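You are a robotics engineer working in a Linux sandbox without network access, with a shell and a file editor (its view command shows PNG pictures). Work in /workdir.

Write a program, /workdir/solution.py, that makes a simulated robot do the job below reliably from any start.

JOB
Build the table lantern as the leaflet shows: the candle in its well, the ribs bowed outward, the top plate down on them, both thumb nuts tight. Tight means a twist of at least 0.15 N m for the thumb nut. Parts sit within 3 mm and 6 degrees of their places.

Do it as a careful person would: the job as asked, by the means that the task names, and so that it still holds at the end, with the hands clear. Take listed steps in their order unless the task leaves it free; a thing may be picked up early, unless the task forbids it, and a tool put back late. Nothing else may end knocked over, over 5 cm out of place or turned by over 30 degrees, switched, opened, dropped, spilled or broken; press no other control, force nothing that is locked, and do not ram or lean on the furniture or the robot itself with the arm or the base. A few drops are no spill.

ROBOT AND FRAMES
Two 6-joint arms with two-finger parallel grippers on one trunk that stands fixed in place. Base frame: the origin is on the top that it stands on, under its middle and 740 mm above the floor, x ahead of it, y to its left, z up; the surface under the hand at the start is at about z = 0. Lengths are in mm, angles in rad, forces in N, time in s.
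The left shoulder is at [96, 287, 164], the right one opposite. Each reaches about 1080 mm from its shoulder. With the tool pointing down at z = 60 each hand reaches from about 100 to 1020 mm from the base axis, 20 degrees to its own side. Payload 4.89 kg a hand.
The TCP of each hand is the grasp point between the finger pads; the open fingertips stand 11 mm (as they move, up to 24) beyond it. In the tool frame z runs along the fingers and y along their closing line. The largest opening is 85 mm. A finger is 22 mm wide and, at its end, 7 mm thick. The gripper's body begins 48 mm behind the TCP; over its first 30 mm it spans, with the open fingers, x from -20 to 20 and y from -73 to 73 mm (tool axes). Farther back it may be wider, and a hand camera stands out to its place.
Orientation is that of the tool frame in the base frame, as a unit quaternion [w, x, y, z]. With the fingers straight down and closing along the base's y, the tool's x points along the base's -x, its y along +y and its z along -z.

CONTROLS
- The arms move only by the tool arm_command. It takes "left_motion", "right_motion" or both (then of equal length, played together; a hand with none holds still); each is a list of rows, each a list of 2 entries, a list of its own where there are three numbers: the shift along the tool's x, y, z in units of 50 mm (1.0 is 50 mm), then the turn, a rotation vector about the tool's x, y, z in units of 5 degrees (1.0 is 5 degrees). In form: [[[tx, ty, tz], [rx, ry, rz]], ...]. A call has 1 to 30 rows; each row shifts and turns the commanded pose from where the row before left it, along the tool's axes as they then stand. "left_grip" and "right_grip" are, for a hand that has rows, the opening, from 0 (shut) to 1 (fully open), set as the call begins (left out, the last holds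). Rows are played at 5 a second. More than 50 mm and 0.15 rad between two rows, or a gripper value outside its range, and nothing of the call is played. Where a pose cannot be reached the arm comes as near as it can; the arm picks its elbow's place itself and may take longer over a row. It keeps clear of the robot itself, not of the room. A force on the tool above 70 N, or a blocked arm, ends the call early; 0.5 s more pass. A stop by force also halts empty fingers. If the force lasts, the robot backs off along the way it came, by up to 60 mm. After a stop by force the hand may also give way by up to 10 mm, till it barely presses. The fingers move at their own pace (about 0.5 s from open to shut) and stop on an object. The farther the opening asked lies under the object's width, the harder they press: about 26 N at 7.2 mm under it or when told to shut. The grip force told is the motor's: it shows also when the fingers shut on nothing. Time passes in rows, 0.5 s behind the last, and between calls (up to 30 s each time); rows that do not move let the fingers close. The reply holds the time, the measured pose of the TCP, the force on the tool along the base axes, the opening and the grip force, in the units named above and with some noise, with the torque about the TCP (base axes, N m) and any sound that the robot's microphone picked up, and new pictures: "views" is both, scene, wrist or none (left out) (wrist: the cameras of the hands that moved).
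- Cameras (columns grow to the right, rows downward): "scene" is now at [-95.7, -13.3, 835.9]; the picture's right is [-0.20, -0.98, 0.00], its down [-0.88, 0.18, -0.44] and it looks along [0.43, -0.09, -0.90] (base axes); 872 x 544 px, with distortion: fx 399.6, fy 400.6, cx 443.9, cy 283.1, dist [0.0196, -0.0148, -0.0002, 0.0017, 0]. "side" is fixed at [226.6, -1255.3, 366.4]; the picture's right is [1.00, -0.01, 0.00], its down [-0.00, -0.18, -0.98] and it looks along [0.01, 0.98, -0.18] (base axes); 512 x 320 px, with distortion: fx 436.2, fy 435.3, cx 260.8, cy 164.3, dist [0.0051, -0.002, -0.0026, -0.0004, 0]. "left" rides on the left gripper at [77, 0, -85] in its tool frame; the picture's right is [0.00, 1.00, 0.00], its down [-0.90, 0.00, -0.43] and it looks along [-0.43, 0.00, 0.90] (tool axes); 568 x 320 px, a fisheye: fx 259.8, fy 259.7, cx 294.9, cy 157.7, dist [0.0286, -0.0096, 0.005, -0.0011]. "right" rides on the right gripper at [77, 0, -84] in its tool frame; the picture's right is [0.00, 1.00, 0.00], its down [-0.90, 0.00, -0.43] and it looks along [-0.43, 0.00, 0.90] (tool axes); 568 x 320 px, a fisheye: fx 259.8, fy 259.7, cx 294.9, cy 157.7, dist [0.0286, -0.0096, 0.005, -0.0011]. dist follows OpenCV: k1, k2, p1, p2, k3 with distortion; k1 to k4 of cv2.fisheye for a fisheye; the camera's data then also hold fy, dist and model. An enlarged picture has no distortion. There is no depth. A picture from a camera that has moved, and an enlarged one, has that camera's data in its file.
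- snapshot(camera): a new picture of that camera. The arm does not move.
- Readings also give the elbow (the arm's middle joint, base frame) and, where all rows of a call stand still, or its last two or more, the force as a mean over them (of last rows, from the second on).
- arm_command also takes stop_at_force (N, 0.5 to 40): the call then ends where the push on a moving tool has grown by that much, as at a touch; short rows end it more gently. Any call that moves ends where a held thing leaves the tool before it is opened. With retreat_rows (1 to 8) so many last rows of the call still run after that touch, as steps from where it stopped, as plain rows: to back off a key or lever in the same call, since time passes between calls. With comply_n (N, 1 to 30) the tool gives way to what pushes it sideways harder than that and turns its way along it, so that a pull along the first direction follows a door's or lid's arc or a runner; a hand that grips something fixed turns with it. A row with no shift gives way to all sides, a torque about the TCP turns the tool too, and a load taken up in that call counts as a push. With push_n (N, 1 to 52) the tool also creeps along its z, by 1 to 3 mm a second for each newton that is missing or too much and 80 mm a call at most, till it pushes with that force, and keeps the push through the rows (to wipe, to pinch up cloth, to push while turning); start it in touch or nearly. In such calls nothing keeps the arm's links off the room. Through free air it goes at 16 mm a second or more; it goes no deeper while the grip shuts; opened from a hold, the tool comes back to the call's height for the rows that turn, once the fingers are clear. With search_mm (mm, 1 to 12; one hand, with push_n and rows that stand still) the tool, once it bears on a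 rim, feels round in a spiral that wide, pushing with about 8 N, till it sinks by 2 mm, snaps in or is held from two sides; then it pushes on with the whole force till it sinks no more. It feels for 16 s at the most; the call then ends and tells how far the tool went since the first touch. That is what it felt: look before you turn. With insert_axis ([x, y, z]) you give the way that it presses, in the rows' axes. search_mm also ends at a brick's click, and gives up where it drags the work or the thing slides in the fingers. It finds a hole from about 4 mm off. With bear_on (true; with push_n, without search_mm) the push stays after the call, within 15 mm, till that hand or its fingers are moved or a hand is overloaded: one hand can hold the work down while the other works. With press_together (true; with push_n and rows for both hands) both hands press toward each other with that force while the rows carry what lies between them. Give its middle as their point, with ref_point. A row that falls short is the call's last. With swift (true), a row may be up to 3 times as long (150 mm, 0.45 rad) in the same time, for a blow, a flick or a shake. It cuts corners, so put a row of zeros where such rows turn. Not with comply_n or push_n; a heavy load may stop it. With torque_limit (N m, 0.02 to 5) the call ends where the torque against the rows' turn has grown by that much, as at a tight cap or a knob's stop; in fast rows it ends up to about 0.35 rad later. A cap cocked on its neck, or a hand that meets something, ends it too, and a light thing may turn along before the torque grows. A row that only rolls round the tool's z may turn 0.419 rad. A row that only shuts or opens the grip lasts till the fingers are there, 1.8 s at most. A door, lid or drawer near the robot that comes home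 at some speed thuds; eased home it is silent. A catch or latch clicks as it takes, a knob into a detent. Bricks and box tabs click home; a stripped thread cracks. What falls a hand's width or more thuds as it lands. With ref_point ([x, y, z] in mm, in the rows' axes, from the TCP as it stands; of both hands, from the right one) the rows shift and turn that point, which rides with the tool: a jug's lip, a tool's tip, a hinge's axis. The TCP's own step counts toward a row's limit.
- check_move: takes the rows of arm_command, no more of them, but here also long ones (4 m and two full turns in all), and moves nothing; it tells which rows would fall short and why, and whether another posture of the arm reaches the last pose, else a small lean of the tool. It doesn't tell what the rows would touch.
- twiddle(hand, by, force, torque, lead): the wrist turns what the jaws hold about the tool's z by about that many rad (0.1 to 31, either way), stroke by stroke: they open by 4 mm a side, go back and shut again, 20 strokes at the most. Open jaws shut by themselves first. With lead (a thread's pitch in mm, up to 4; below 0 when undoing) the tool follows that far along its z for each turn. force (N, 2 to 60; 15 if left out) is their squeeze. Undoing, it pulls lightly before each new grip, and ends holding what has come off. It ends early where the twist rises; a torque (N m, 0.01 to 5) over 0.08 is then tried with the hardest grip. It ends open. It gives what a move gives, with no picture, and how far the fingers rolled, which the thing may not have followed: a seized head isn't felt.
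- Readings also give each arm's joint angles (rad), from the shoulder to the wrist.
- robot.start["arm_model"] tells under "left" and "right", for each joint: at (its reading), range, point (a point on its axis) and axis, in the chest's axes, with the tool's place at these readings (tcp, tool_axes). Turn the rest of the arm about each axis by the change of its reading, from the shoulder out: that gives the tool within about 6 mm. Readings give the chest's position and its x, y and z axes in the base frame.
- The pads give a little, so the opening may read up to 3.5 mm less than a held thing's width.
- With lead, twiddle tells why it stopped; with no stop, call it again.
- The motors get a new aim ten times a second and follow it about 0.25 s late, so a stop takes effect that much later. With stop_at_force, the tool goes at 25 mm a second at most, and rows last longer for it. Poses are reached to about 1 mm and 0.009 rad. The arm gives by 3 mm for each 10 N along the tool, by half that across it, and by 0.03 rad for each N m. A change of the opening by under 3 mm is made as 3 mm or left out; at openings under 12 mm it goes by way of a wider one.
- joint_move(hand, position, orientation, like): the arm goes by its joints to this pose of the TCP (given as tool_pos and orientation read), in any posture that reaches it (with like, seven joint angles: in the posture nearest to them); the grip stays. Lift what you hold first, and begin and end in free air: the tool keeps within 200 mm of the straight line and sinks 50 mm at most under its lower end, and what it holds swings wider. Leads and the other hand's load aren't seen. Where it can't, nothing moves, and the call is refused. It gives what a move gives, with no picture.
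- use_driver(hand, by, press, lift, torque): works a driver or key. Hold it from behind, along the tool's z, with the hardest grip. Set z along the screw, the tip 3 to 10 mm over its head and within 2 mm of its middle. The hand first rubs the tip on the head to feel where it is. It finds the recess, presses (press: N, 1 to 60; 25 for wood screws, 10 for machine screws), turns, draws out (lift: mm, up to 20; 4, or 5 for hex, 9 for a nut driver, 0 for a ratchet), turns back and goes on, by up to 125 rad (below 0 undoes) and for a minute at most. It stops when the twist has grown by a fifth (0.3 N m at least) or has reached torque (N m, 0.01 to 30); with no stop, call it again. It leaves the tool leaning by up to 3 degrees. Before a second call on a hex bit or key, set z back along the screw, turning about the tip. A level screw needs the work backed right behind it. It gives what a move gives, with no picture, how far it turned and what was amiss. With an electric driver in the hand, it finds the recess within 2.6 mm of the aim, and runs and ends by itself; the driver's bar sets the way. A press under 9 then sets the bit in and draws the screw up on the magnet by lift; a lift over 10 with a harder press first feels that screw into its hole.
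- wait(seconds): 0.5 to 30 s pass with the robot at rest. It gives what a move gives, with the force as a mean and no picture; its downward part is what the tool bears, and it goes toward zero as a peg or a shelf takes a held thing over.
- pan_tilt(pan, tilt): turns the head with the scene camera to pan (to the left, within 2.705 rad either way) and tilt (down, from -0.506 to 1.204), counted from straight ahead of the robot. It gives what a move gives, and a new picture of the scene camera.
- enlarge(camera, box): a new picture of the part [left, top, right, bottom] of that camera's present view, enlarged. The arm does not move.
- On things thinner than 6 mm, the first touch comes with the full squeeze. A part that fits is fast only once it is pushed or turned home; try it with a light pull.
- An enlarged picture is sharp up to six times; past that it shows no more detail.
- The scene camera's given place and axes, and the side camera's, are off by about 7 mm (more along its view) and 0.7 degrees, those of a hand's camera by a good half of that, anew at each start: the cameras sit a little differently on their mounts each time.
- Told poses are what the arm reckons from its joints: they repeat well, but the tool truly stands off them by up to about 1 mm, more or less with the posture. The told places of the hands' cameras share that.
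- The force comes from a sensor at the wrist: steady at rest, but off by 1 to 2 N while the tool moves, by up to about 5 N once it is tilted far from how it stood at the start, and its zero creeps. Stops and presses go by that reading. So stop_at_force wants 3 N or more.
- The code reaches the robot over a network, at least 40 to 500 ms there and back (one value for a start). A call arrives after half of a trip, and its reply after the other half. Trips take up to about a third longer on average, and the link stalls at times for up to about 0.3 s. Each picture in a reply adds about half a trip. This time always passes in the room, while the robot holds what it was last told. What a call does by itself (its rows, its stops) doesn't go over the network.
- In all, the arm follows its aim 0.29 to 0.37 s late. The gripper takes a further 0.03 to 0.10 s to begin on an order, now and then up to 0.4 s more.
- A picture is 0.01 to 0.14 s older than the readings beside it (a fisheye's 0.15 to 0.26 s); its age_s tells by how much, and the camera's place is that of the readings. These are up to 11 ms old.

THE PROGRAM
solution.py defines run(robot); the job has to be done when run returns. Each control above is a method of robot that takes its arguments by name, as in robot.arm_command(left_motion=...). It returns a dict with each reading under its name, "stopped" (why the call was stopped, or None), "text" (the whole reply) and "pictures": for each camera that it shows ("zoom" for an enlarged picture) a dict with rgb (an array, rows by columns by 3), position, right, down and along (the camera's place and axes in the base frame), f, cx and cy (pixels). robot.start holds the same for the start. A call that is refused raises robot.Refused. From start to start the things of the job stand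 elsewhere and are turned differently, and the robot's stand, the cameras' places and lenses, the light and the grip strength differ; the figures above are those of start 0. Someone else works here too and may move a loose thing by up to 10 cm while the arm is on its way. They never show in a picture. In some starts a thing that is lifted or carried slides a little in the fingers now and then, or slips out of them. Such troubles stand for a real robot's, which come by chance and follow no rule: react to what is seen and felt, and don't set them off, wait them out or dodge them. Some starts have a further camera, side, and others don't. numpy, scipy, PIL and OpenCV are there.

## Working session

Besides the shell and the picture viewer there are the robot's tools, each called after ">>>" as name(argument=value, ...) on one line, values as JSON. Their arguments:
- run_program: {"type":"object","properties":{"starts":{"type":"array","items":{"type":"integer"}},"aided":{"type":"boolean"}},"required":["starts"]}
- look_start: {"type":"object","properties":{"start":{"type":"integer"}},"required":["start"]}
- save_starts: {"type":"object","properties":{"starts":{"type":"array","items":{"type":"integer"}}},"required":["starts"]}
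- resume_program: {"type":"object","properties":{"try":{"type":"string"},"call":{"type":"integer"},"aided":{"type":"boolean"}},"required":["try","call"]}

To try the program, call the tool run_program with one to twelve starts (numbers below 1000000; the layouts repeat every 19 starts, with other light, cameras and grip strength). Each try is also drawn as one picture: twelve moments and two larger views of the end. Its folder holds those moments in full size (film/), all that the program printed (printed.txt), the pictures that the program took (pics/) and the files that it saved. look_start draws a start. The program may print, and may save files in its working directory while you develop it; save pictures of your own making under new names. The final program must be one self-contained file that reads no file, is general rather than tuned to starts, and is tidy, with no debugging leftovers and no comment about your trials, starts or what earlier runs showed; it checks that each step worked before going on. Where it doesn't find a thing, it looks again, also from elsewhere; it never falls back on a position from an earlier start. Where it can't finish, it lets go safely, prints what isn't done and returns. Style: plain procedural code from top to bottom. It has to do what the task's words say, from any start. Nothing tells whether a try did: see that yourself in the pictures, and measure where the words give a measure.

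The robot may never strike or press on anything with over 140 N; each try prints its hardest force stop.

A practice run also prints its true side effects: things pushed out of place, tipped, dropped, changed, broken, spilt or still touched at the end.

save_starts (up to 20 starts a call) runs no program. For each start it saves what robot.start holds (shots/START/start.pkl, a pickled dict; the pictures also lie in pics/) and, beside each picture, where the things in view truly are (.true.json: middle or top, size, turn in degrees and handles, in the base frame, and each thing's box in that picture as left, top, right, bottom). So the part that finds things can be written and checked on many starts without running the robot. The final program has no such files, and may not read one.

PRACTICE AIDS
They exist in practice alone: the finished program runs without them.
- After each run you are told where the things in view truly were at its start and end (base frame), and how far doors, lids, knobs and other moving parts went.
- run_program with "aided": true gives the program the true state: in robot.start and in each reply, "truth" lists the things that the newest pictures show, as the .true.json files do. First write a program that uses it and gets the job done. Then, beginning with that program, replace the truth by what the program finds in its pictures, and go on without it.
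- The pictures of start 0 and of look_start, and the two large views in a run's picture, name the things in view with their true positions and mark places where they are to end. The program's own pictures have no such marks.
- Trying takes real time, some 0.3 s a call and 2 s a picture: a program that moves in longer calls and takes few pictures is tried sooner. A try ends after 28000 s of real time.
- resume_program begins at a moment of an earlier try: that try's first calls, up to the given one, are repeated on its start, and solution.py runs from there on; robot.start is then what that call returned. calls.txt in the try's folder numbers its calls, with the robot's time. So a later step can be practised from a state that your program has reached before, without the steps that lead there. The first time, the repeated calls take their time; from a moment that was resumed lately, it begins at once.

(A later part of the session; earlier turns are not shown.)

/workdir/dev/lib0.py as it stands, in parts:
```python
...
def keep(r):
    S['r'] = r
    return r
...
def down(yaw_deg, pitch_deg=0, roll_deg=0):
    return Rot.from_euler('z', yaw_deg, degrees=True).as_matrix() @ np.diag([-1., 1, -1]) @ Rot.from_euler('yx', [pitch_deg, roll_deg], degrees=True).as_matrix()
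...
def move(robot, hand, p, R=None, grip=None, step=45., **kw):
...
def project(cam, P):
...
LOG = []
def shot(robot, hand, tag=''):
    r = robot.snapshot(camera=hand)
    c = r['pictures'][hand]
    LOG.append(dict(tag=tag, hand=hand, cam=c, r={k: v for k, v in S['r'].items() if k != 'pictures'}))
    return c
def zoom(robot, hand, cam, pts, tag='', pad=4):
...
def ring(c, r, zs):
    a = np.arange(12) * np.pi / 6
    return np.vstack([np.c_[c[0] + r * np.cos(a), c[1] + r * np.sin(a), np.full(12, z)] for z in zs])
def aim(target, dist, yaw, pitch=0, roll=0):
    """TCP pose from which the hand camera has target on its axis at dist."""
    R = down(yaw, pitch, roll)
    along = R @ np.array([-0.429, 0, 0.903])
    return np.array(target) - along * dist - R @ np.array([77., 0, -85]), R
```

>>> run_program(starts=[0], aided=true)

```text
start 0: the program ran to its end; ended at 102 s after 72 calls; force stops 0; side effects: none; picture: runs/006_start0/film.png
truly, at the start (base frame, mm): lantern base middle [242.0, 20.0, 78.0], turned -153.0 degrees; electric candle middle [393.0, 296.0, 35.0], turned 33.0 degrees; lantern rib middle [270.0, 226.0, 75.0], turned 90.0 degrees; lantern rib middle [315.0, 226.0, 75.0], turned 90.0 degrees; lantern rib middle [360.0, 226.0, 75.0], turned 90.0 degrees; lantern rib middle [270.0, -127.0, 75.0], turned -90.0 degrees; lantern rib middle [315.0, -127.0, 75.0], turned -90.0 degrees; lantern rib middle [360.0, -127.0, 75.0], turned -90.0 degrees; top plate middle [242.0, -310.0, 24.0], turned 177.0 degrees; thumb nut middle [170.0, 161.0, 8.0], turned -126.0 degrees; thumb nut middle [184.0, 228.0, 8.0], turned -90.0 degrees; leaflet middle [543.0, -7.0, 133.0], turned -87.0 degrees
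truly, at the end (base frame, mm): lantern base middle [242.0, 20.0, 78.0], turned -153.0 degrees; electric candle middle [393.0, 296.0, 35.0], turned 33.0 degrees; lantern rib middle [270.0, 226.0, 75.0], turned 90.0 degrees; lantern rib middle [315.0, 226.0, 75.0], turned 90.0 degrees; lantern rib middle [360.0, 226.0, 75.0], turned 90.0 degrees; lantern rib middle [270.0, -127.0, 75.0], turned -90.0 degrees; lantern rib middle [315.0, -127.0, 75.0], turned -90.0 degrees; lantern rib middle [360.0, -127.0, 75.0], turned -90.0 degrees; top plate middle [242.0, -310.0, 24.0], turned 177.0 degrees; thumb nut middle [170.0, 161.0, 8.0], turned -126.0 degrees; thumb nut middle [184.0, 228.0, 8.0], turned -90.0 degrees; leaflet middle [543.0, -7.0, 133.0], turned -87.0 degrees
 0. 0.] err [0.11 0.3  0.08] [-0.11  0.11 -0.11] 58.9
y2 cmd [1.2 6.  0. ] [0. 0. 0.] err [-0.29  0.3   0.27] [-0.11  0.11 -0.11] 60.2
y2 cmd [1.2 8.  0. ] [0. 0. 0.] err [-0.68  0.3  -0.63] [-0.11  0.11 -0.11] 61.6
y2 cmd [ 1.2 10.   0. ] [0. 0. 0.] err [-0.08  0.39 -0.94] [-0.11  0.11 -0.11] 62.9
y2 cmd [ 1.2 12.   0. ] [0. 0. 0.] err [-0.28  0.4  -0.45] [-0.11  0.11 -0.11] 64.2
z3 cmd [ 1.2 12.   3. ] [0. 0. 0.] err [-0.57  0.41 -0.55] [-0.11  0.11 -0.11] 65.5
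z3 cmd [ 1.2 12.   6. ] [0. 0. 0.] err [-0.36  0.32 -0.35] [-0.11  0.11 -0.11] 66.8
z3 cmd [ 1.2 12.   9. ] [0. 0. 0.] err [-0.56  0.23 -0.25] [-0.11  0.11 -0.11] 68.0
z3 cmd [ 1.2 12.  12. ] [0. 0. 0.] err [-0.55  0.45 -0.45] [-0.11  0.11 -0.11] 69.3
z3 cmd [ 1.2 12.  15. ] [0. 0. 0.] err [-0.25  0.66 -0.25] [-0.23  0.11 -0.11] 70.6
z3 cmd [ 1.2 12.  18. ] [0. 0. 0.] err [-0.54  0.47 -0.25] [-0.11  0.11 -0.11] 71.8
z-10/5 cmd [ 1.2 12.   8. ] [0. 0. 0.] err [-0.26  0.23 -0.35] [-0.11  0.11 -0.  ] 74.0
z-10/5 cmd [ 1.2 12.  -2. ] [0. 0. 0.] err [-0.48  0.29  0.05] [-0.11  0.11 -0.11] 76.0
z-10/5 cmd [  1.2  12.  -12. ] [0. 0. 0.] err [-0.2   0.45 -0.05] [-0.11  0.11 -0.  ] 78.1
z-10/5 cmd [  1.2  12.  -22. ] [0. 0. 0.] err [-0.22  0.11 -0.25] [-0.11  0.11 -0.11] 80.2
z10 saf cmd [  1.2  12.  -12. ] [0. 0. 0.] err [-0.5   0.25  0.15] [-0.11  0.11 -0.11] 82.4
z10 saf cmd [ 1.2 12.  -2. ] [0. 0. 0.] err [-0.18  0.59 -0.65] [-0.11  0.11 -0.11] 84.4
z10 saf cmd [ 1.2 12.   8. ] [0. 0. 0.] err [-0.36  0.63  0.05] [-0.11  0.11 -0.11] 86.5
z10 saf cmd [ 1.2 12.  18. ] [0. 0. 0.] err [-0.54  0.97 -0.85] [-0.23  0.11 -0.11] 88.5
y-20 cmd [ 1.2 -8.  18. ] [0. 0. 0.] err [-0.08  0.47 -0.57] [-0.23  0.11 -0.11] 89.8
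y-20 cmd [  1.2 -28.   18. ] [0. 0. 0.] err [-0.12  0.67 -0.09] [-0.23  0.11 -0.11] 91.1
y-20 cmd [  1.2 -48.   18. ] [0. 0. 0.] err [-0.06  0.47 -0.01] [-0.23  0.11 -0.11] 92.3
y-20 cmd [  1.2 -68.   18. ] [0. 0. 0.] err [-0.4   0.87  0.47] [-0.23  0.11 -0.11] 93.6
zero cmd [  1.2 -68.   18. ] [0. 0. 0.] err [-0.5   0.97  0.37] [-0.11  0.11 -0.11] 94.9
zero cmd [  1.2 -68.   18. ] [0. 0. 0.] err [-0.5   0.97  0.27] [-0.11  0.11 -0.11] 96.2
zero cmd [  1.2 -68.   18. ] [0. 0. 0.] err [-0.5   0.97  0.37] [-0.11  0.11 -0.11] 97.6
comply cmd [  1.2 -68.   16. ] [0. 0. 0.] err [-0.4   0.96  0.17] [-0.23  0.11 -0.  ] 99.1
comply cmd [  1.2 -68.   14. ] [0. 0. 0.] err [-0.61  0.96  0.27] [-0.23  0.11 -0.11] 100.7
comply cmd [  1.2 -68.   12. ] [0. 0. 0.] err [-0.61  1.05  0.17] [-0.11  0.11 -0.11] 102.2
```

```bash
cd /workdir; cat $(ls -d runs/* | tail -1)/printed.txt
```

```text
move right [ 400 -126  330] err [ 0.2 -0.2  0. ] [-0.   -0.11  0.  ] F [-0.3, -0.1, -0.1] w 85.2 None 1.7
move right [242  20 260] err [-0.6 -0.5  0.5] [-0.23 -0.11 -0.11] F [0.1, 0.2, -0.7] w 85.2 None 4.0
x.2 cmd [0.2 0.  0. ] [0. 0. 0.] err [-0.3 -0.1 -0.3] [-0.23  0.11 -0.11] 5.3
x.2 cmd [0.4 0.  0. ] [0. 0. 0.] err [-0.5 -0.1 -0.2] [-0.11  0.11 -0.11] 6.5
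x.2 cmd [0.6 0.  0. ] [0. 0. 0.] err [ 0.2 -0.  -0. ] [-0.11  0.11 -0.  ] 7.9
x.2 cmd [0.8 0.  0. ] [0. 0. 0.] err [-0. -0. -0.] [-0.11  0.11 -0.  ] 9.2
x.2 cmd [1. 0. 0.] [0. 0. 0.] err [-0.2 -0.  -0. ] [-0.11  0.11 -0.  ] 10.6
x.2 cmd [1.2 0.  0. ] [0. 0. 0.] err [-0.4 -0.  -0. ] [-0.11  0.11 -0.  ] 11.8
x.2 cmd [1.4 0.  0. ] [0. 0. 0.] err [-0.6 -0.  -0. ] [-0.11  0.11 -0.  ] 13.2
x.2 cmd [1.6 0.  0. ] [0. 0. 0.] err [-0.8 -0.  -0. ] [-0.11  0.11 -0.  ] 14.5
x.2 cmd [1.8 0.  0. ] [0. 0. 0.] err [-0.   0.2 -0.2] [-0.11  0.11 -0.11] 15.8
x.2 cmd [2. 0. 0.] [0. 0. 0.] err [-0.2  0.2 -0.1] [-0.11  0.11 -0.  ] 17.1
x.2 cmd [2.2 0.  0. ] [0. 0. 0.] err [-0.4  0.2 -0.1] [-0.11  0.11 -0.  ] 18.4
x.2 cmd [2.4 0.  0. ] [0. 0. 0.] err [-0.6  0.2 -0.1] [-0.11  0.11 -0.  ] 19.7
x.2 cmd [2.6 0.  0. ] [0. 0. 0.] err [-0.8  0.2 -0.1] [-0.11  0.11 -0.  ] 21.0
x.2 cmd [2.8 0.  0. ] [0. 0. 0.] err [-0.1   0.49 -0.11] [-0.11  0.11 -0.11] 22.3
-x.2 cmd [2.6 0.  0. ] [0. 0. 0.] err [ 0.1   0.49 -0.11] [-0.11  0.11 -0.  ] 23.5
-x.2 cmd [2.4 0.  0. ] [0. 0. 0.] err [-0.4  0.2  0.1] [-0.23  0.11 -0.  ] 24.8
-x.2 cmd [2.2 0.  0. ] [0. 0. 0.] err [0.1  0.2  0.09] [-0.11  0.11 -0.  ] 26.1
-x.2 cmd [2. 0. 0.] [0. 0. 0.] err [0.3  0.2  0.09] [-0.11  0.11 -0.  ] 27.4
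-x.2 cmd [1.8 0.  0. ] [0. 0. 0.] err [0.5  0.2  0.09] [-0.11  0.11 -0.  ] 28.6
-x.2 cmd [1.6 0.  0. ] [0. 0. 0.] err [-0.5  0.3 -0.1] [-0.11  0.11 -0.  ] 29.9
-x.2 cmd [1.4 0.  0. ] [0. 0. 0.] err [-0.2  0.4 -0.1] [-0.11  0.11 -0.  ] 31.2
-x.2 cmd [1.2 0.  0. ] [0. 0. 0.] err [ 0.   0.3 -0.1] [-0.11  0.11 -0.  ] 32.5
rx.1 cmd [1.2 0.  0. ] [0.1 0.  0. ] err [ 0.   0.3 -0.1] [-0.21  0.11 -0.  ] 33.8
rx.1 cmd [1.2 0.  0. ] [0.2 0.  0. ] err [ 0.   0.3 -0.1] [-0.31  0.11 -0.  ] 35.1
rx.1 cmd [1.2 0.  0. ] [0.3 0.  0. ] err [ 0.   0.3 -0.1] [-0.41  0.11 -0.  ] 36.4
rx.1 cmd [1.2 0.  0. ] [0.4 0.  0. ] err [-0.1  0.4 -0.1] [-0.06  0.23 -0.  ] 37.6
rx.1 cmd [1.2 0.  0. ] [0.5 0.  0. ] err [-0.1  0.4 -0.1] [-0.16  0.23 -0.  ] 38.9
rx.1 cmd [1.2 0.  0. ] [0.6 0.  0. ] err [-0.1  0.4 -0.1] [-0.26  0.23 -0.  ] 40.3
rx.1 cmd [1.2 0.  0. ] [0.7 0.  0. ] err [-0.1  0.4 -0.1] [-0.36  0.23 -0.  ] 41.8
rx.1 cmd [1.2 0.  0. ] [0.8 0.  0. ] err [-0.1  0.4 -0.1] [-0.46  0.23 -0.  ] 43.0
rx.1 cmd [1.2 0.  0. ] [0.9 0.  0. ] err [-0.1  0.5 -0.1] [-0.1   0.34 -0.12] 44.3
rx.1 cmd [1.2 0.  0. ] [1. 0. 0.] err [-0.1  0.5 -0.1] [-0.2   0.34 -0.12] 45.6
rx.1 cmd [1.2 0.  0. ] [1.1 0.  0. ] err [-0.1  0.5 -0.1] [-0.3   0.34 -0.  ] 47.1
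rx.1 cmd [1.2 0.  0. ] [1.2 0.  0. ] err [-0.1  0.5 -0.1] [-0.4   0.34 -0.12] 48.4
-rx.2 cmd [1.2 0.  0. ] [1. 0. 0.] err [-0.1  0.5 -0.1] [-0.2   0.34 -0.12] 49.7
-rx.2 cmd [1.2 0.  0. ] [0.8 0.  0. ] err [-0.1  0.5 -0.1] [ 0.    0.34 -0.12] 51.0
-rx.2 cmd [1.2 0.  0. ] [0.6 0.  0. ] err [ 0.   0.4 -0. ] [-0.37  0.23 -0.12] 52.3
-rx.2 cmd [1.2 0.  0. ] [0.4 0.  0. ] err [-0.1  0.4 -0. ] [-0.17  0.23 -0.12] 53.7
-rx.2 cmd [1.2 0.  0. ] [0.2 0.  0. ] err [-0.1  0.4 -0. ] [ 0.03  0.23 -0.12] 55.0
-rx.2 cmd [1.2 0.  0. ] [0. 0. 0.] err [-0.1  0.3 -0. ] [-0.11  0.11 -0.11] 56.4
y2 cmd [1.2 2.  0. ] [0. 0. 0.] err [-0.4  -0.    0.19] [-0.11  0.11 -0.11] 57.7
y2 cmd [1.2 4.  0. ] [0. 0. 0.] err [0.11 0.3  0.08] [-0.11  0.11 -0.11] 58.9
y2 cmd [1.2 6.  0. ] [0. 0. 0.] err [-0.29  0.3   0.27] [-0.11  0.11 -0.11] 60.2
y2 cmd [1.2 8.  0. ] [0. 0. 0.] err [-0.68  0.3  -0.63] [-0.11  0.11 -0.11] 61.6
y2 cmd [ 1.2 10.   0. ] [0. 0. 0.] err [-0.08  0.39 -0.94] [-0.11  0.11 -0.11] 62.9
y2 cmd [ 1.2 12.   0. ] [0. 0. 0.] err [-0.28  0.4  -0.45] [-0.11  0.11 -0.11] 64.2
z3 cmd [ 1.2 12.   3. ] [0. 0. 0.] err [-0.57  0.41 -0.55] [-0.11  0.11 -0.11] 65.5
z3 cmd [ 1.2 12.   6. ] [0. 0. 0.] err [-0.36  0.32 -0.35] [-0.11  0.11 -0.11] 66.8
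z3 cmd [ 1.2 12.   9. ] [0. 0. 0.] err [-0.56  0.23 -0.25] [-0.11  0.11 -0.11] 68.0
z3 cmd [ 1.2 12.  12. ] [0. 0. 0.] err [-0.55  0.45 -0.45] [-0.11  0.11 -0.11] 69.3
z3 cmd [ 1.2 12.  15. ] [0. 0. 0.] err [-0.25  0.66 -0.25] [-0.23  0.11 -0.11] 70.6
z3 cmd [ 1.2 12.  18. ] [0. 0. 0.] err [-0.54  0.47 -0.25] [-0.11  0.11 -0.11] 71.8
z-10/5 cmd [ 1.2 12.   8. ] [0. 0. 0.] err [-0.26  0.23 -0.35] [-0.11  0.11 -0.  ] 74.0
z-10/5 cmd [ 1.2 12.  -2. ] [0. 0. 0.] err [-0.48  0.29  0.05] [-0.11  0.11 -0.11] 76.0
z-10/5 cmd [  1.2  12.  -12. ] [0. 0. 0.] err [-0.2   0.45 -0.05] [-0.11  0.11 -0.  ] 78.1
z-10/5 cmd [  1.2  12.  -22. ] [0. 0. 0.] err [-0.22  0.11 -0.25] [-0.11  0.11 -0.11] 80.2
z10 saf cmd [  1.2  12.  -12. ] [0. 0. 0.] err [-0.5   0.25  0.15] [-0.11  0.11 -0.11] 82.4
z10 saf cmd [ 1.2 12.  -2. ] [0. 0. 0.] err [-0.18  0.59 -0.65] [-0.11  0.11 -0.11] 84.4
z10 saf cmd [ 1.2 12.   8. ] [0. 0. 0.] err [-0.36  0.63  0.05] [-0.11  0.11 -0.11] 86.5
z10 saf cmd [ 1.2 12.  18. ] [0. 0. 0.] err [-0.54  0.97 -0.85] [-0.23  0.11 -0.11] 88.5
y-20 cmd [ 1.2 -8.  18. ] [0. 0. 0.] err [-0.08  0.47 -0.57] [-0.23  0.11 -0.11] 89.8
y-20 cmd [  1.2 -28.   18. ] [0. 0. 0.] err [-0.12  0.67 -0.09] [-0.23  0.11 -0.11] 91.1
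y-20 cmd [  1.2 -48.   18. ] [0. 0. 0.] err [-0.06  0.47 -0.01] [-0.23  0.11 -0.11] 92.3
y-20 cmd [  1.2 -68.   18. ] [0. 0. 0.] err [-0.4   0.87  0.47] [-0.23  0.11 -0.11] 93.6
zero cmd [  1.2 -68.   18. ] [0. 0. 0.] err [-0.5   0.97  0.37] [-0.11  0.11 -0.11] 94.9
zero cmd [  1.2 -68.   18. ] [0. 0. 0.] err [-0.5   0.97  0.27] [-0.11  0.11 -0.11] 96.2
zero cmd [  1.2 -68.   18. ] [0. 0. 0.] err [-0.5   0.97  0.37] [-0.11  0.11 -0.11] 97.6
comply cmd [  1.2 -68.   16. ] [0. 0. 0.] err [-0.4   0.96  0.17] [-0.23  0.11 -0.  ] 99.1
comply cmd [  1.2 -68.   14. ] [0. 0. 0.] err [-0.61  0.96  0.27] [-0.23  0.11 -0.11] 100.7
comply cmd [  1.2 -68.   12. ] [0. 0. 0.] err [-0.61  1.05  0.17] [-0.11  0.11 -0.11] 102.2
```

```bash
cd /workdir; cat > dev/fit0.py <<'EOF'
import sys; sys.path.insert(0,'dev')
from lib0 import *
from scipy.optimize import least_squares
from scipy.ndimage import map_coordinates, gaussian_filter
np.set_printoptions(suppress=True, linewidth=170, precision=3)
def axes(c): return np.array([c['right'],c['down'],c['along']]).T
def corrected(c, m):
    Rc=axes(c); U,_,V=np.linalg.svd(Rc); Rc=U@V
    R=Rc@Rot.from_rotvec(m[3:6]).as_matrix()
    return dict(c, position=c['position']+Rc@m[:3], right=R[:,0],down=R[:,1],along=R[:,2])
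def poly_edges(V, step, inset=0.8):
    """points and outward normals for ccw polygon"""
    P,N=[],[]
    for a,b in zip(V,np.roll(V,-1,0)):
        L=np.linalg.norm(b-a); t=(b-a)/L
        n=step if isinstance(step,int) else max(2,int(L/step))
        for s in np.linspace(inset,L-inset,n): P.append(a+t*s); N.append([t[1],-t[0]])
    return np.array(P),np.array(N)
def hexagon(r,ph=0): 
    a=np.arange(6)*np.pi/3+ph; return np.c_[r*np.cos(a),r*np.sin(a)]
def rot2(a): return np.array([[np.cos(a),-np.sin(a)],[np.sin(a),np.cos(a)]])
def plate_model(g):
    Ro,rs,ls,ws,Rw=g[:5]
    P,N=poly_edges(hexagon(Ro),30); Ps,Ns=[P],[N]
    P,N=poly_edges(hexagon(Rw),10); Ps.append(P); Ns.append(-N)
    for k in range(6):
        V=np.array([[rs-ls/2,-ws/2],[rs+ls/2,-ws/2],[rs+ls/2,ws/2],[rs-ls/2,ws/2]])@rot2(np.pi/6+k*np.pi/3).T
        P,N=poly_edges(V,6); Ps.append(P); Ns.append(-N)
    return np.vstack(Ps),np.vstack(Ns)
def measure(cam,img,P,N,reach):
    u=project(cam,P); n=project(cam,P+0.1*N)-u
    T=np.cross(N,[0,0,1.]); t=project(cam,P+0.1*T)-u; t/=np.linalg.norm(t,axis=1)[:,None]
    m=np.c_[t[:,1],-t[:,0]]; m*=np.sign((m*n).sum(1))[:,None]
    s=np.arange(-reach,reach+0.01,0.25)
    q=u[:,None]+s[None,:,None]*m[:,None]
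    prof=sum(map_coordinates(img,[q[...,1]+k*t[:,None,1],q[...,0]+k*t[:,None,0]],order=1,mode='nearest') for k in (-1,0,1))/3
    g=-np.gradient(prof,axis=1)*4
    i=g[:,1:-1].argmax(1)+1; j=np.arange(len(P))
    a,b,c=g[j,i-1],g[j,i],g[j,i+1]
    d=s[i]+0.25*np.clip((a-c)/(2*(a-2*b+c)-1e-9),-1,1)
    return u+d[:,None]*m,m,b
if __name__=='__main__':
    L=pickle.load(open('runs/004_start0/log.pkl','rb'))
    views=[l['cam'] for l in L if 'box' in l and l['tag']=='base']
    tops=[l['cam'] for l in L if 'box' in l and l['tag']=='top']
    def world(x,g):
        P,N=plate_model(g); R=rot2(x[2])
        return np.c_[P@R.T+x[:2],np.full(len(P),x[3])],np.c_[N@R.T,np.zeros(len(N))]
    nv=len(views)+len(tops)
    x=np.r_[np.zeros(6),242,20,np.radians(-153),18, 47,16.4,6.4,23, 242,-310,np.radians(177),6, 47,13,7,26, 0, np.zeros(6*nv)]
    def parts(x,i):
        c=corrected((views+tops)[i],x[:6]+x[23+6*i:29+6*i])
        if i<len(views): return (c,)+world(x[6:10],np.r_[82,x[10:14]])
        return (c,)+world(x[14:18],np.r_[76,x[18:22]])
    for reach in (20,12,8,5,3,3,2):
        obs=[]
        for i in range(nv):
            c,P,N=parts(x,i)
            img=gaussian_filter(c['rgb'][...,0].astype(float),0.8)
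            obs.append(measure(c,img,P,N,reach))
        def res(x,show=False):
            o=[]
            for i in range(nv):
                c,P,N=parts(x,i); u,m,b=obs[i]
                r=(((project(c,P)-u)*m).sum(1)+x[22])[b>5]
                o.append(r)
                if show: print(i,len(r),np.median(abs(r)),x[23+6*i:26+6*i],np.degrees(x[26+6*i:29+6*i]))
            return np.concatenate(o+[x[23:]/np.tile([.3,.3,.3,.001,.001,.001],nv)*0.3])
        x=least_squares(res,x,loss='soft_l1' if reach>4 else 'cauchy',f_scale=0.3,x_scale='jac',max_nfev=15).x
        print(reach,x[:3],np.degrees(x[3:6]),x[6:23])
    res(x,True)
    pickle.dump(x,open('tmp/fit0.pkl','wb'))
EOF
time python3 dev/fit0.py
```

```text
20 [ 0.437  0.408 -0.054] [-0.078  0.083  0.229] [ 241.349   19.575   -2.667   17.045   47.847   16.224    6.093   22.916  241.732 -309.959    3.095    4.984   47.581   12.25     6.7     25.968   -0.121]
12 [ 0.445  0.96  -0.456] [0.063 0.103 0.552] [ 241.378   19.63    -2.671   15.616   48.133   16.838    6.667   23.474  241.637 -309.683    3.094    3.635   48.14    12.221    7.117   26.322    0.753]
8 [ 1.378  5.479 -2.878] [0.312 0.469 0.375] [ 242.645   19.828   -2.667   18.797   48.016   16.468    6.302   23.216  241.987 -309.555    3.098    6.844   48.02    11.867    6.77    26.058    0.244]
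5 [ 1.381  5.457 -2.867] [0.308 0.469 0.384] [ 242.669   19.846   -2.668   18.767   48.017   16.475    6.305   23.224  241.968 -309.531    3.098    6.796   48.021   11.877    6.774   26.059    0.255]
3 [ 1.37   5.443 -2.844] [0.292 0.48  0.38 ] [ 242.696   19.871   -2.667   18.709   48.025   16.481    6.317   23.234  242.021 -309.505    3.098    6.813   48.025   11.894    6.792   26.059    0.28 ]
3 [ 1.353  5.447 -2.858] [0.292 0.483 0.372] [ 242.694   19.871   -2.667   18.72    48.026   16.484    6.319   23.235  242.025 -309.505    3.098    6.827   48.025   11.894    6.794   26.06     0.283]
2 [ 1.356  5.455 -2.876] [0.291 0.483 0.374] [ 242.694   19.87    -2.667   18.74    48.026   16.483    6.319   23.234  242.024 -309.506    3.098    6.847   48.025   11.894    6.793   26.06     0.282]
0 365 0.09191958185564775 [0.132 0.162 0.22 ] [-0.018  0.006  0.019]
1 380 0.10550063794906389 [ 0.143 -0.009  0.05 ] [-0.059  0.027  0.004]
2 378 0.09194390536039956 [ 0.022 -0.093 -0.017] [-0.058 -0.045 -0.007]
3 380 0.090730395223632 [-0.055 -0.161 -0.087] [ 0.024 -0.141 -0.072]
4 379 0.09499779923505297 [-0.172  0.034 -0.159] [0.117 0.033 0.024]
5 377 0.09240112422930236 [-0.084  0.062  0.03 ] [ 0.169 -0.042 -0.019]
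6 362 0.08639863634393243 [-0.023 -0.044  0.146] [-0.091 -0.019 -0.021]
7 368 0.08822949455964663 [ 0.031 -0.065  0.016] [0.014 0.065 0.025]
8 367 0.0926396042562872 [ 0.005  0.122 -0.485] [0.089 0.012 0.007]
real	0m48.907s
user	0m53.555s
sys	0m0.189s
```

```bash
cd /workdir; cat > dev/rect.py <<'EOF'
from fit0 import *
def rectify(cam, O, U, V, ur, vr, s=5, grid=10):
    us=np.arange(ur[0],ur[1],1/s); vs=np.arange(vr[1],vr[0],-1/s)
    a,b=np.meshgrid(us,vs)
    P=np.array(O,float)+a[...,None]*np.array(U,float)+b[...,None]*np.array(V,float)
    q=project(cam,P).reshape(a.shape+(2,)).astype(np.float32)
    im=cv2.remap(cam['rgb'][...,::-1].copy(),q[...,0],q[...,1],cv2.INTER_CUBIC)
    im=(255*(im/255.)**0.7).astype(np.uint8)
    if grid:
        ov=im.copy()
        for u in np.arange(np.ceil(ur[0]/grid)*grid,ur[1],grid):
            x=int(round((u-ur[0])*s)); cv2.line(ov,(x,0),(x,im.shape[0]),(255,255,255),1); cv2.putText(im,'%g'%u,(x+1,10),0,0.35,(0,0,255))
        for v in np.arange(np.ceil(vr[0]/grid)*grid,vr[1],grid):
            y=int(round((vr[1]-v)*s)); cv2.line(ov,(0,y),(im.shape[1],y),(255,255,255),1); cv2.putText(im,'%g'%v,(0,y-1),0,0.35,(0,0,255))
        im=cv2.addWeighted(im,0.8,ov,0.2,0)
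    return im
EOF
cat > dev/e4.py <<'EOF'
def run(robot):
    np.set_printoptions(suppress=True, linewidth=160)
    keep(robot.start)
    move(robot, 'right', [400, -126, 330])
    move(robot, 'right', [270, -121, 220], down(90), grip=0.3)
    c = shot(robot, 'right', 'pre')
    move(robot, 'right', [270, -121, 160], down(90))
    c = shot(robot, 'right', 'pre')
    move(robot, 'right', [270, -121, 124], down(90), step=10, stop_at_force=10)
    c = shot(robot, 'right', 'pre')
    r = keep(robot.arm_command(right_motion=[[[0, 0, 0], [0, 0, 0]]] * 2, right_grip=0))
    print(r['text'])
    c = shot(robot, 'right', 'held')
    for z in (126, 128, 132, 140):
        move(robot, 'right', [270, -121, z], down(90), step=2)
    move(robot, 'right', [270, -121, 260], down(90))
    c = shot(robot, 'right', 'held')
    zoom(robot, 'right', c, ring([270, -121], 25, [130, 260]), 'held')
    move(robot, 'right', [270, -121, 330], down(0))
    move(robot, 'left', [400, 350, 350])
    move(robot, 'left', [400, 300, 350], down(-90))
    for tgt, d, pitch, rad, zs in (([270, -121, 330], 330, -62, 60, [210, 450]), ([270, -121, 235], 240, -60, 22, [205, 260]), ([270, -121, 330], 240, -62, 22, [290, 360])):
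        p, R = aim(tgt, d, -90, pitch)
        print(p)
        move(robot, 'left', p, R)
        for yaw in (0, 90):
            move(robot, 'right', [270, -121, 330], down(yaw))
            c = shot(robot, 'left', 'side')
            zoom(robot, 'left', c, ring([270, -121], rad, zs), 'side')
    pickle.dump(LOG, open('log.pkl', 'wb'))
EOF
cat dev/lib0.py dev/e4.py > solution.py; cat > /tmp/x.py <<'EOF'
import sys; sys.path.insert(0,'dev')
from rect import *
L=pickle.load(open('runs/004_start0/log.pkl','rb')); x=pickle.load(open('tmp/fit0.pkl','rb'))
v=[corrected(l['cam'],x[:6]) for l in L if 'box' in l and l['tag']=='rib']
t=[corrected(l['cam'],x[:6]) for l in L if 'box' in l and l['tag']=='top']
a=np.hstack([rectify(c,[267,-127,0],[0,-1,0],[0,0,1],(-35,35),(0,150),6) for c in v[:2]])
yaw=3.098
b=rectify(t[0],[242.02+3*np.cos(yaw),-309.5+3*np.sin(yaw),0],[-np.sin(yaw),np.cos(yaw),0],[0,0,1],(-50,50),(-10,60),6)
b=np.vstack([b,rectify(t[0],[242.02,-309.5,6.5],[np.cos(yaw),np.sin(yaw),0],[-np.sin(yaw),np.cos(yaw),0],(-30,70),(-40,40),6)])
cv2.imwrite('tmp/a.png',np.hstack([a,b]))
EOF
python3 /tmp/x.py
```

```text
(no output)
```

View /workdir/tmp/a.png

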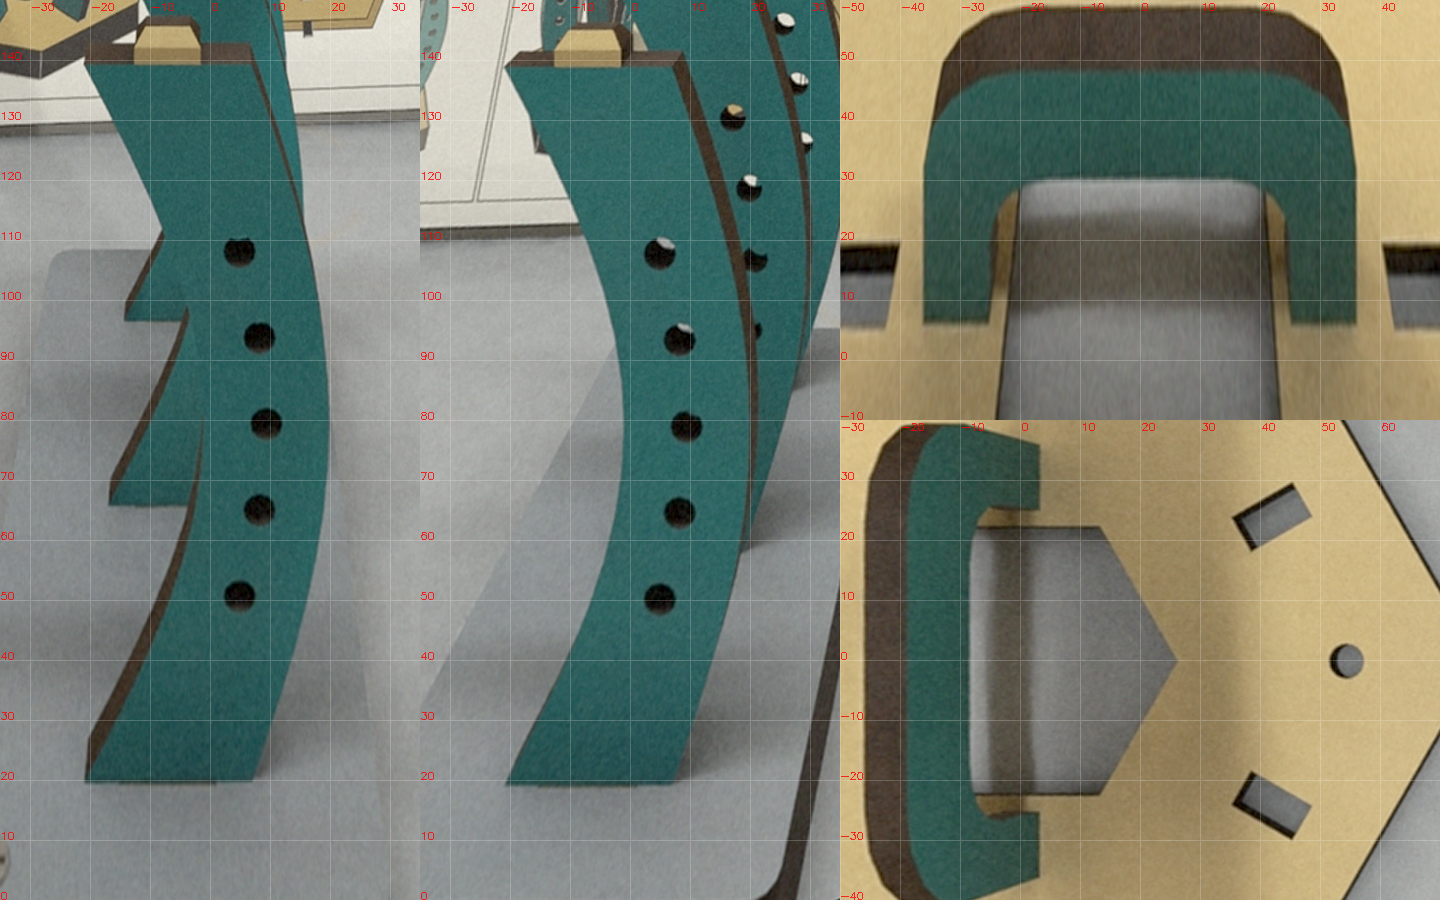

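>>> run_program(starts=[0], aided=true)

```text
start 0: the program ran to its end; ended at 63 s after 40 calls; force stops 0; side effects: ln rib3 is still touched; picture: runs/007_start0/film.png
truly, at the start (base frame, mm): lantern base middle [242.0, 20.0, 78.0], turned -153.0 degrees; electric candle middle [393.0, 296.0, 35.0], turned 33.0 degrees; lantern rib middle [270.0, 226.0, 75.0], turned 90.0 degrees; lantern rib middle [315.0, 226.0, 75.0], turned 90.0 degrees; lantern rib middle [360.0, 226.0, 75.0], turned 90.0 degrees; lantern rib middle [270.0, -127.0, 75.0], turned -90.0 degrees; lantern rib middle [315.0, -127.0, 75.0], turned -90.0 degrees; lantern rib middle [360.0, -127.0, 75.0], turned -90.0 degrees; top plate middle [242.0, -310.0, 24.0], turned 177.0 degrees; thumb nut middle [170.0, 161.0, 8.0], turned -126.0 degrees; thumb nut middle [184.0, 228.0, 8.0], turned -90.0 degrees; leaflet middle [543.0, -7.0, 133.0], turned -87.0 degrees
truly, at the end (base frame, mm): lantern base middle [242.0, 20.0, 78.0], turned -153.0 degrees; electric candle middle [393.0, 296.0, 35.0], turned 33.0 degrees; lantern rib middle [270.0, 226.0, 75.0], turned 90.0 degrees; lantern rib middle [315.0, 226.0, 75.0], turned 90.0 degrees; lantern rib middle [360.0, 226.0, 75.0], turned 90.0 degrees; lantern rib middle [269.0, -127.0, 251.0], turned -90.0 degrees; lantern rib middle [315.0, -127.0, 75.0], turned -90.0 degrees; lantern rib middle [360.0, -127.0, 75.0], turned -90.0 degrees; top plate middle [242.0, -310.0, 24.0], turned 177.0 degrees; thumb nut middle [170.0, 161.0, 8.0], turned -126.0 degrees; thumb nut middle [184.0, 228.0, 8.0], turned -90.0 degrees; leaflet middle [543.0, -7.0, 133.0], turned -87.0 degrees
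2.34 times; it has an f, cx and cy of its own
move right [ 270 -121  330] err [ 0.  -0.3 -0.4] [-0.24  0.08 -0.16] F [0.0, 0.0, -0.8] w 6.0 None 40.1
zoom [244, 43, 343, 270] {'position': array([269.9, 208.4, 344.9]), 'right': array([ 1.    ,  0.0036, -0.0008]), 'down': array([ 0.001 , -0.0438,  0.9991]), 'along': array([ 0.0036, -0.9991, -0.0438]), 'f': 603.5, 'cx': 287.4, 'cy': 287.2, 'age_s': 0.202, 'rgb': (568, 568, 3)} 2.32 times; it has an f, cx and cy of its own
[270.           6.05286619 278.37798052]
move left [270.    6.1 278.4] err [ 0.   -0.45  0.92] [-0.16 -0.15 -0.1 ] F [0.7, -1.0, 0.5] w 85.2 None 43.3
move right [ 270 -121  330] err [-0.1 -0.3 -0.4] [-0.11  0.23  0.34] F [0.1, -0.5, -0.6] w 6.0 None 46.7
zoom [266, 115, 322, 188] {'position': array([270.5, 116.9, 254.3]), 'right': array([ 1.    , -0.001 ,  0.0025]), 'down': array([-0.0026, -0.0768,  0.9971]), 'along': array([-0.0008, -0.9971, -0.0768]), 'f': 1999.0, 'cx': 290.7, 'cy': 333.0, 'age_s': 0.212, 'rgb': (568, 568, 3)} 7.69 times; it has an f, cx and cy of its own
move right [ 270 -121  330] err [ 0.  -0.3 -0.4] [-0.   -0.16 -0.16] F [-0.1, 0.3, -0.6] w 6.0 None 51.4
zoom [266, 115, 322, 188] {'position': array([270.4, 116.9, 254.3]), 'right': array([ 1.    , -0.001 ,  0.0025]), 'down': array([-0.0026, -0.0768,  0.9971]), 'along': array([-0.0008, -0.9971, -0.0768]), 'f': 1999.0, 'cx': 290.7, 'cy': 333.0, 'age_s': 0.207, 'rgb': (568, 568, 3)} 7.69 times; it has an f, cx and cy of its own
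[270.           7.4893387  368.91747474]
move left [270.    7.5 368.9] err [ 0.1  -0.19 -0.82] [ 0.02 -0.22 -0.06] F [0.6, -1.5, -0.2] w 85.2 None 54.0
move right [ 270 -121  330] err [-0.1 -0.1 -0.4] [-0.11  0.    0.34] F [0.5, 0.0, -0.4] w 6.0 None 57.5
zoom [266, 106, 322, 196] {'position': array([270.6, 117.9, 340. ]), 'right': array([ 1.    , -0.0008,  0.0038]), 'down': array([-0.0038, -0.0431,  0.9991]), 'along': array([-0.0006, -0.9991, -0.0431]), 'f': 1616.3, 'cx': 289.8, 'cy': 326.7, 'age_s': 0.197, 'rgb': (568, 568, 3)} 6.22 times; it has an f, cx and cy of its own
move right [ 270 -121  330] err [-0.2 -0.1 -0.5] [ 0.32  0.16 -0.32] F [0.3, -0.1, -1.0] w 6.0 None 62.1
zoom [266, 106, 322, 196] {'position': array([270.6, 117.9, 340. ]), 'right': array([ 1.    , -0.0008,  0.0039]), 'down': array([-0.0038, -0.0431,  0.9991]), 'along': array([-0.0006, -0.9991, -0.0431]), 'f': 1616.3, 'cx': 289.8, 'cy': 326.7, 'age_s': 0.199, 'rgb': (568, 568, 3)} 6.22 times; it has an f, cx and cy of its own
```

```bash
cd /workdir; cat > dev/mont.py <<'EOF'
import sys, pickle, glob, cv2, numpy as np
def montage(ims, cols, name, w=568):
    ims=[cv2.resize(x,(w,int(x.shape[0]*w/x.shape[1])),interpolation=cv2.INTER_AREA) if x.shape[1]!=w else x for x in ims]
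    rows=[]
    for i in range(0,len(ims),cols):
        g=ims[i:i+cols]; h=max(x.shape[0] for x in g)
        o=np.zeros((h,w*cols,3),np.uint8)
        for j,x in enumerate(g): o[:x.shape[0],j*w:j*w+w]=x
        rows.append(o)
    cv2.imwrite(name,np.vstack(rows))
def last(): return sorted(glob.glob('runs/*'),key=lambda s:int(s.split('/')[1].split('_')[0]))[-1]
if __name__=='__main__':
    L=pickle.load(open(last()+'/log.pkl','rb'))
    print([(i,l['tag'],'box' in l) for i,l in enumerate(L)])
    montage([L[int(i)]['cam']['rgb'][...,::-1] for i in sys.argv[2:]],3,sys.argv[1])
EOF
grep -v '^zoom' $(ls -d runs/* | tail -1)/printed.txt; python3 dev/mont.py tmp/a.png 0 1 2 3 4 5;  python3 dev/mont.py tmp/b.png 7 11 15 9 13 17
```

```text
move right [ 400 -126  330] err [ 0.2 -0.2  0. ] [-0.   -0.11  0.  ] F [-0.3, -0.1, -0.1] w 85.2 None 1.7
move right [ 270 -121  220] err [-0.5 -0.2  0.5] [-0.16  0.16  0.  ] F [0.5, -0.3, 0.0] w 26.1 None 5.2
move right [ 270 -121  160] err [-0.2  0.2  0.1] [ 0.16  0.16 -0.16] F [0.3, 0.0, 0.2] w 26.1 None 7.2
move right [ 270 -121  124] err [ 0.   0.  -0.1] [ 0.08 -0.08  0.16] F [0.2, -0.5, -0.3] w 26.1 None 10.5
clock: 12.7
left_tool_pos: [539.6, 410.3, 302.3]
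left_orientation: [0.0, 0.0, 1.0, 0.0]
left_ft_force: [0.2, -0.2, -0.1]
left_mean force: [-0.02, 0.02, -0.01]
left_wrist_torque: [0.02, 0.02, -0.01]
left_width: 85.2
left_gripper_force: 0.0
left_joint angles: [-0.264, -0.068, 0.0, 1.751, 1.682, 1.571, -0.262]
left_elbow: [34.0, 405.9, 588.0]
right_tool_pos: [269.9, -121.1, 123.9]
right_orientation: [-0.001, 0.708, -0.706, 0.0]
right_ft_force: [-0.1, -0.7, -0.1]
right_mean force: [0.08, -0.58, -0.18]
right_wrist_torque: [0.1, 0.0, 0.02]
right_width: 6.0
right_gripper_force: 24.4
right_joint angles: [0.581, -0.211, 0.0, 2.36, 2.15, 1.569, -0.993]
right_elbow: [-18.9, -463.0, 580.1]
right joints allow a turn about the tool's z of: [4.014, -1.92]
chest position: [0.1, -0.1, 164.1]
chest axes: [[1.0, 0.0, 0.0], [0.0, 1.0, 0.0], [0.0, 0.0, 1.0]]
head pan, tilt: [-0.204, 1.115]
move right [ 270 -121  126] err [ 0.1  0.  -0.4] [ 0.08 -0.08  0.16] F [0.1, 0.0, -0.6] w 6.0 None 14.7
move right [ 270 -121  128] err [0.6 0.  0.3] [ 0.    0.16 -0.08] F [-0.7, 0.4, -1.3] w 6.0 None 16.2
move right [ 270 -121  132] err [ 0.5 -0.1 -0.3] [-0.16  0.   -0.08] F [-0.1, -0.2, -0.9] w 6.0 None 17.7
move right [ 270 -121  140] err [-0.4  0.2  0.7] [-0.08 -0.08 -0.16] F [-0.6, -0.4, -0.9] w 6.0 None 19.8
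move right [ 270 -121  260] err [-0.6  0.1  0. ] [ 0.08 -0.08  0.16] F [0.2, -0.5, -0.7] w 6.0 None 21.5
move right [ 270 -121  330] err [ 0.  -0.4 -0.5] [ 0.11 -0.11  0.23] F [-0.1, 0.1, -0.8] w 6.0 None 26.2
move left [400 350 350] err [-0.2 -0.4 -0.1] [ 0.11 -0.11  0.  ] F [-0.2, 0.2, 0.1] w 85.2 None 28.1
move left [400 300 350] err [ 0.1  0.2 -0.1] [ 0.16  0.32 -0.  ] F [-0.4, 0.5, -0.1] w 85.2 None 31.5
[270.          97.37278661 372.98082209]
move left [270.   97.4 373. ] err [0.2  0.53 0.72] [ 0.13 -0.17  0.19] F [0.6, -1.4, 0.2] w 85.2 None 34.2
move right [ 270 -121  330] err [ 0.1 -0.3 -0.3] [ 0.11 -0.11  0.11] F [0.0, 0.1, -1.1] w 6.0 None 35.5
move right [ 270 -121  330] err [ 0.  -0.3 -0.4] [-0.24  0.08 -0.16] F [0.0, 0.0, -0.8] w 6.0 None 40.1
[270.           6.05286619 278.37798052]
move left [270.    6.1 278.4] err [ 0.   -0.45  0.92] [-0.16 -0.15 -0.1 ] F [0.7, -1.0, 0.5] w 85.2 None 43.3
move right [ 270 -121  330] err [-0.1 -0.3 -0.4] [-0.11  0.23  0.34] F [0.1, -0.5, -0.6] w 6.0 None 46.7
move right [ 270 -121  330] err [ 0.  -0.3 -0.4] [-0.   -0.16 -0.16] F [-0.1, 0.3, -0.6] w 6.0 None 51.4
[270.           7.4893387  368.91747474]
move left [270.    7.5 368.9] err [ 0.1  -0.19 -0.82] [ 0.02 -0.22 -0.06] F [0.6, -1.5, -0.2] w 85.2 None 54.0
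move right [ 270 -121  330] err [-0.1 -0.1 -0.4] [-0.11  0.    0.34] F [0.5, 0.0, -0.4] w 6.0 None 57.5
move right [ 270 -121  330] err [-0.2 -0.1 -0.5] [ 0.32  0.16 -0.32] F [0.3, -0.1, -1.0] w 6.0 None 62.1
[(0, 'pre', False), (1, 'pre', False), (2, 'pre', False), (3, 'held', False), (4, 'held', False), (5, 'held', True), (6, 'side', False), (7, 'side', True), (8, 'side', False), (9, 'side', True), (10, 'side', False), (11, 'side', True), (12, 'side', False), (13, 'side', True), (14, 'side', False), (15, 'side', True), (16, 'side', False), (17, 'side', True)]
[(0, 'pre', False), (1, 'pre', False), (2, 'pre', False), (3, 'held', False), (4, 'held', False), (5, 'held', True), (6, 'side', False), (7, 'side', True), (8, 'side', False), (9, 'side', True), (10, 'side', False), (11, 'side', True), (12, 'side', False), (13, 'side', True), (14, 'side', False), (15, 'side', True), (16, 'side', False), (17, 'side', True)]
```

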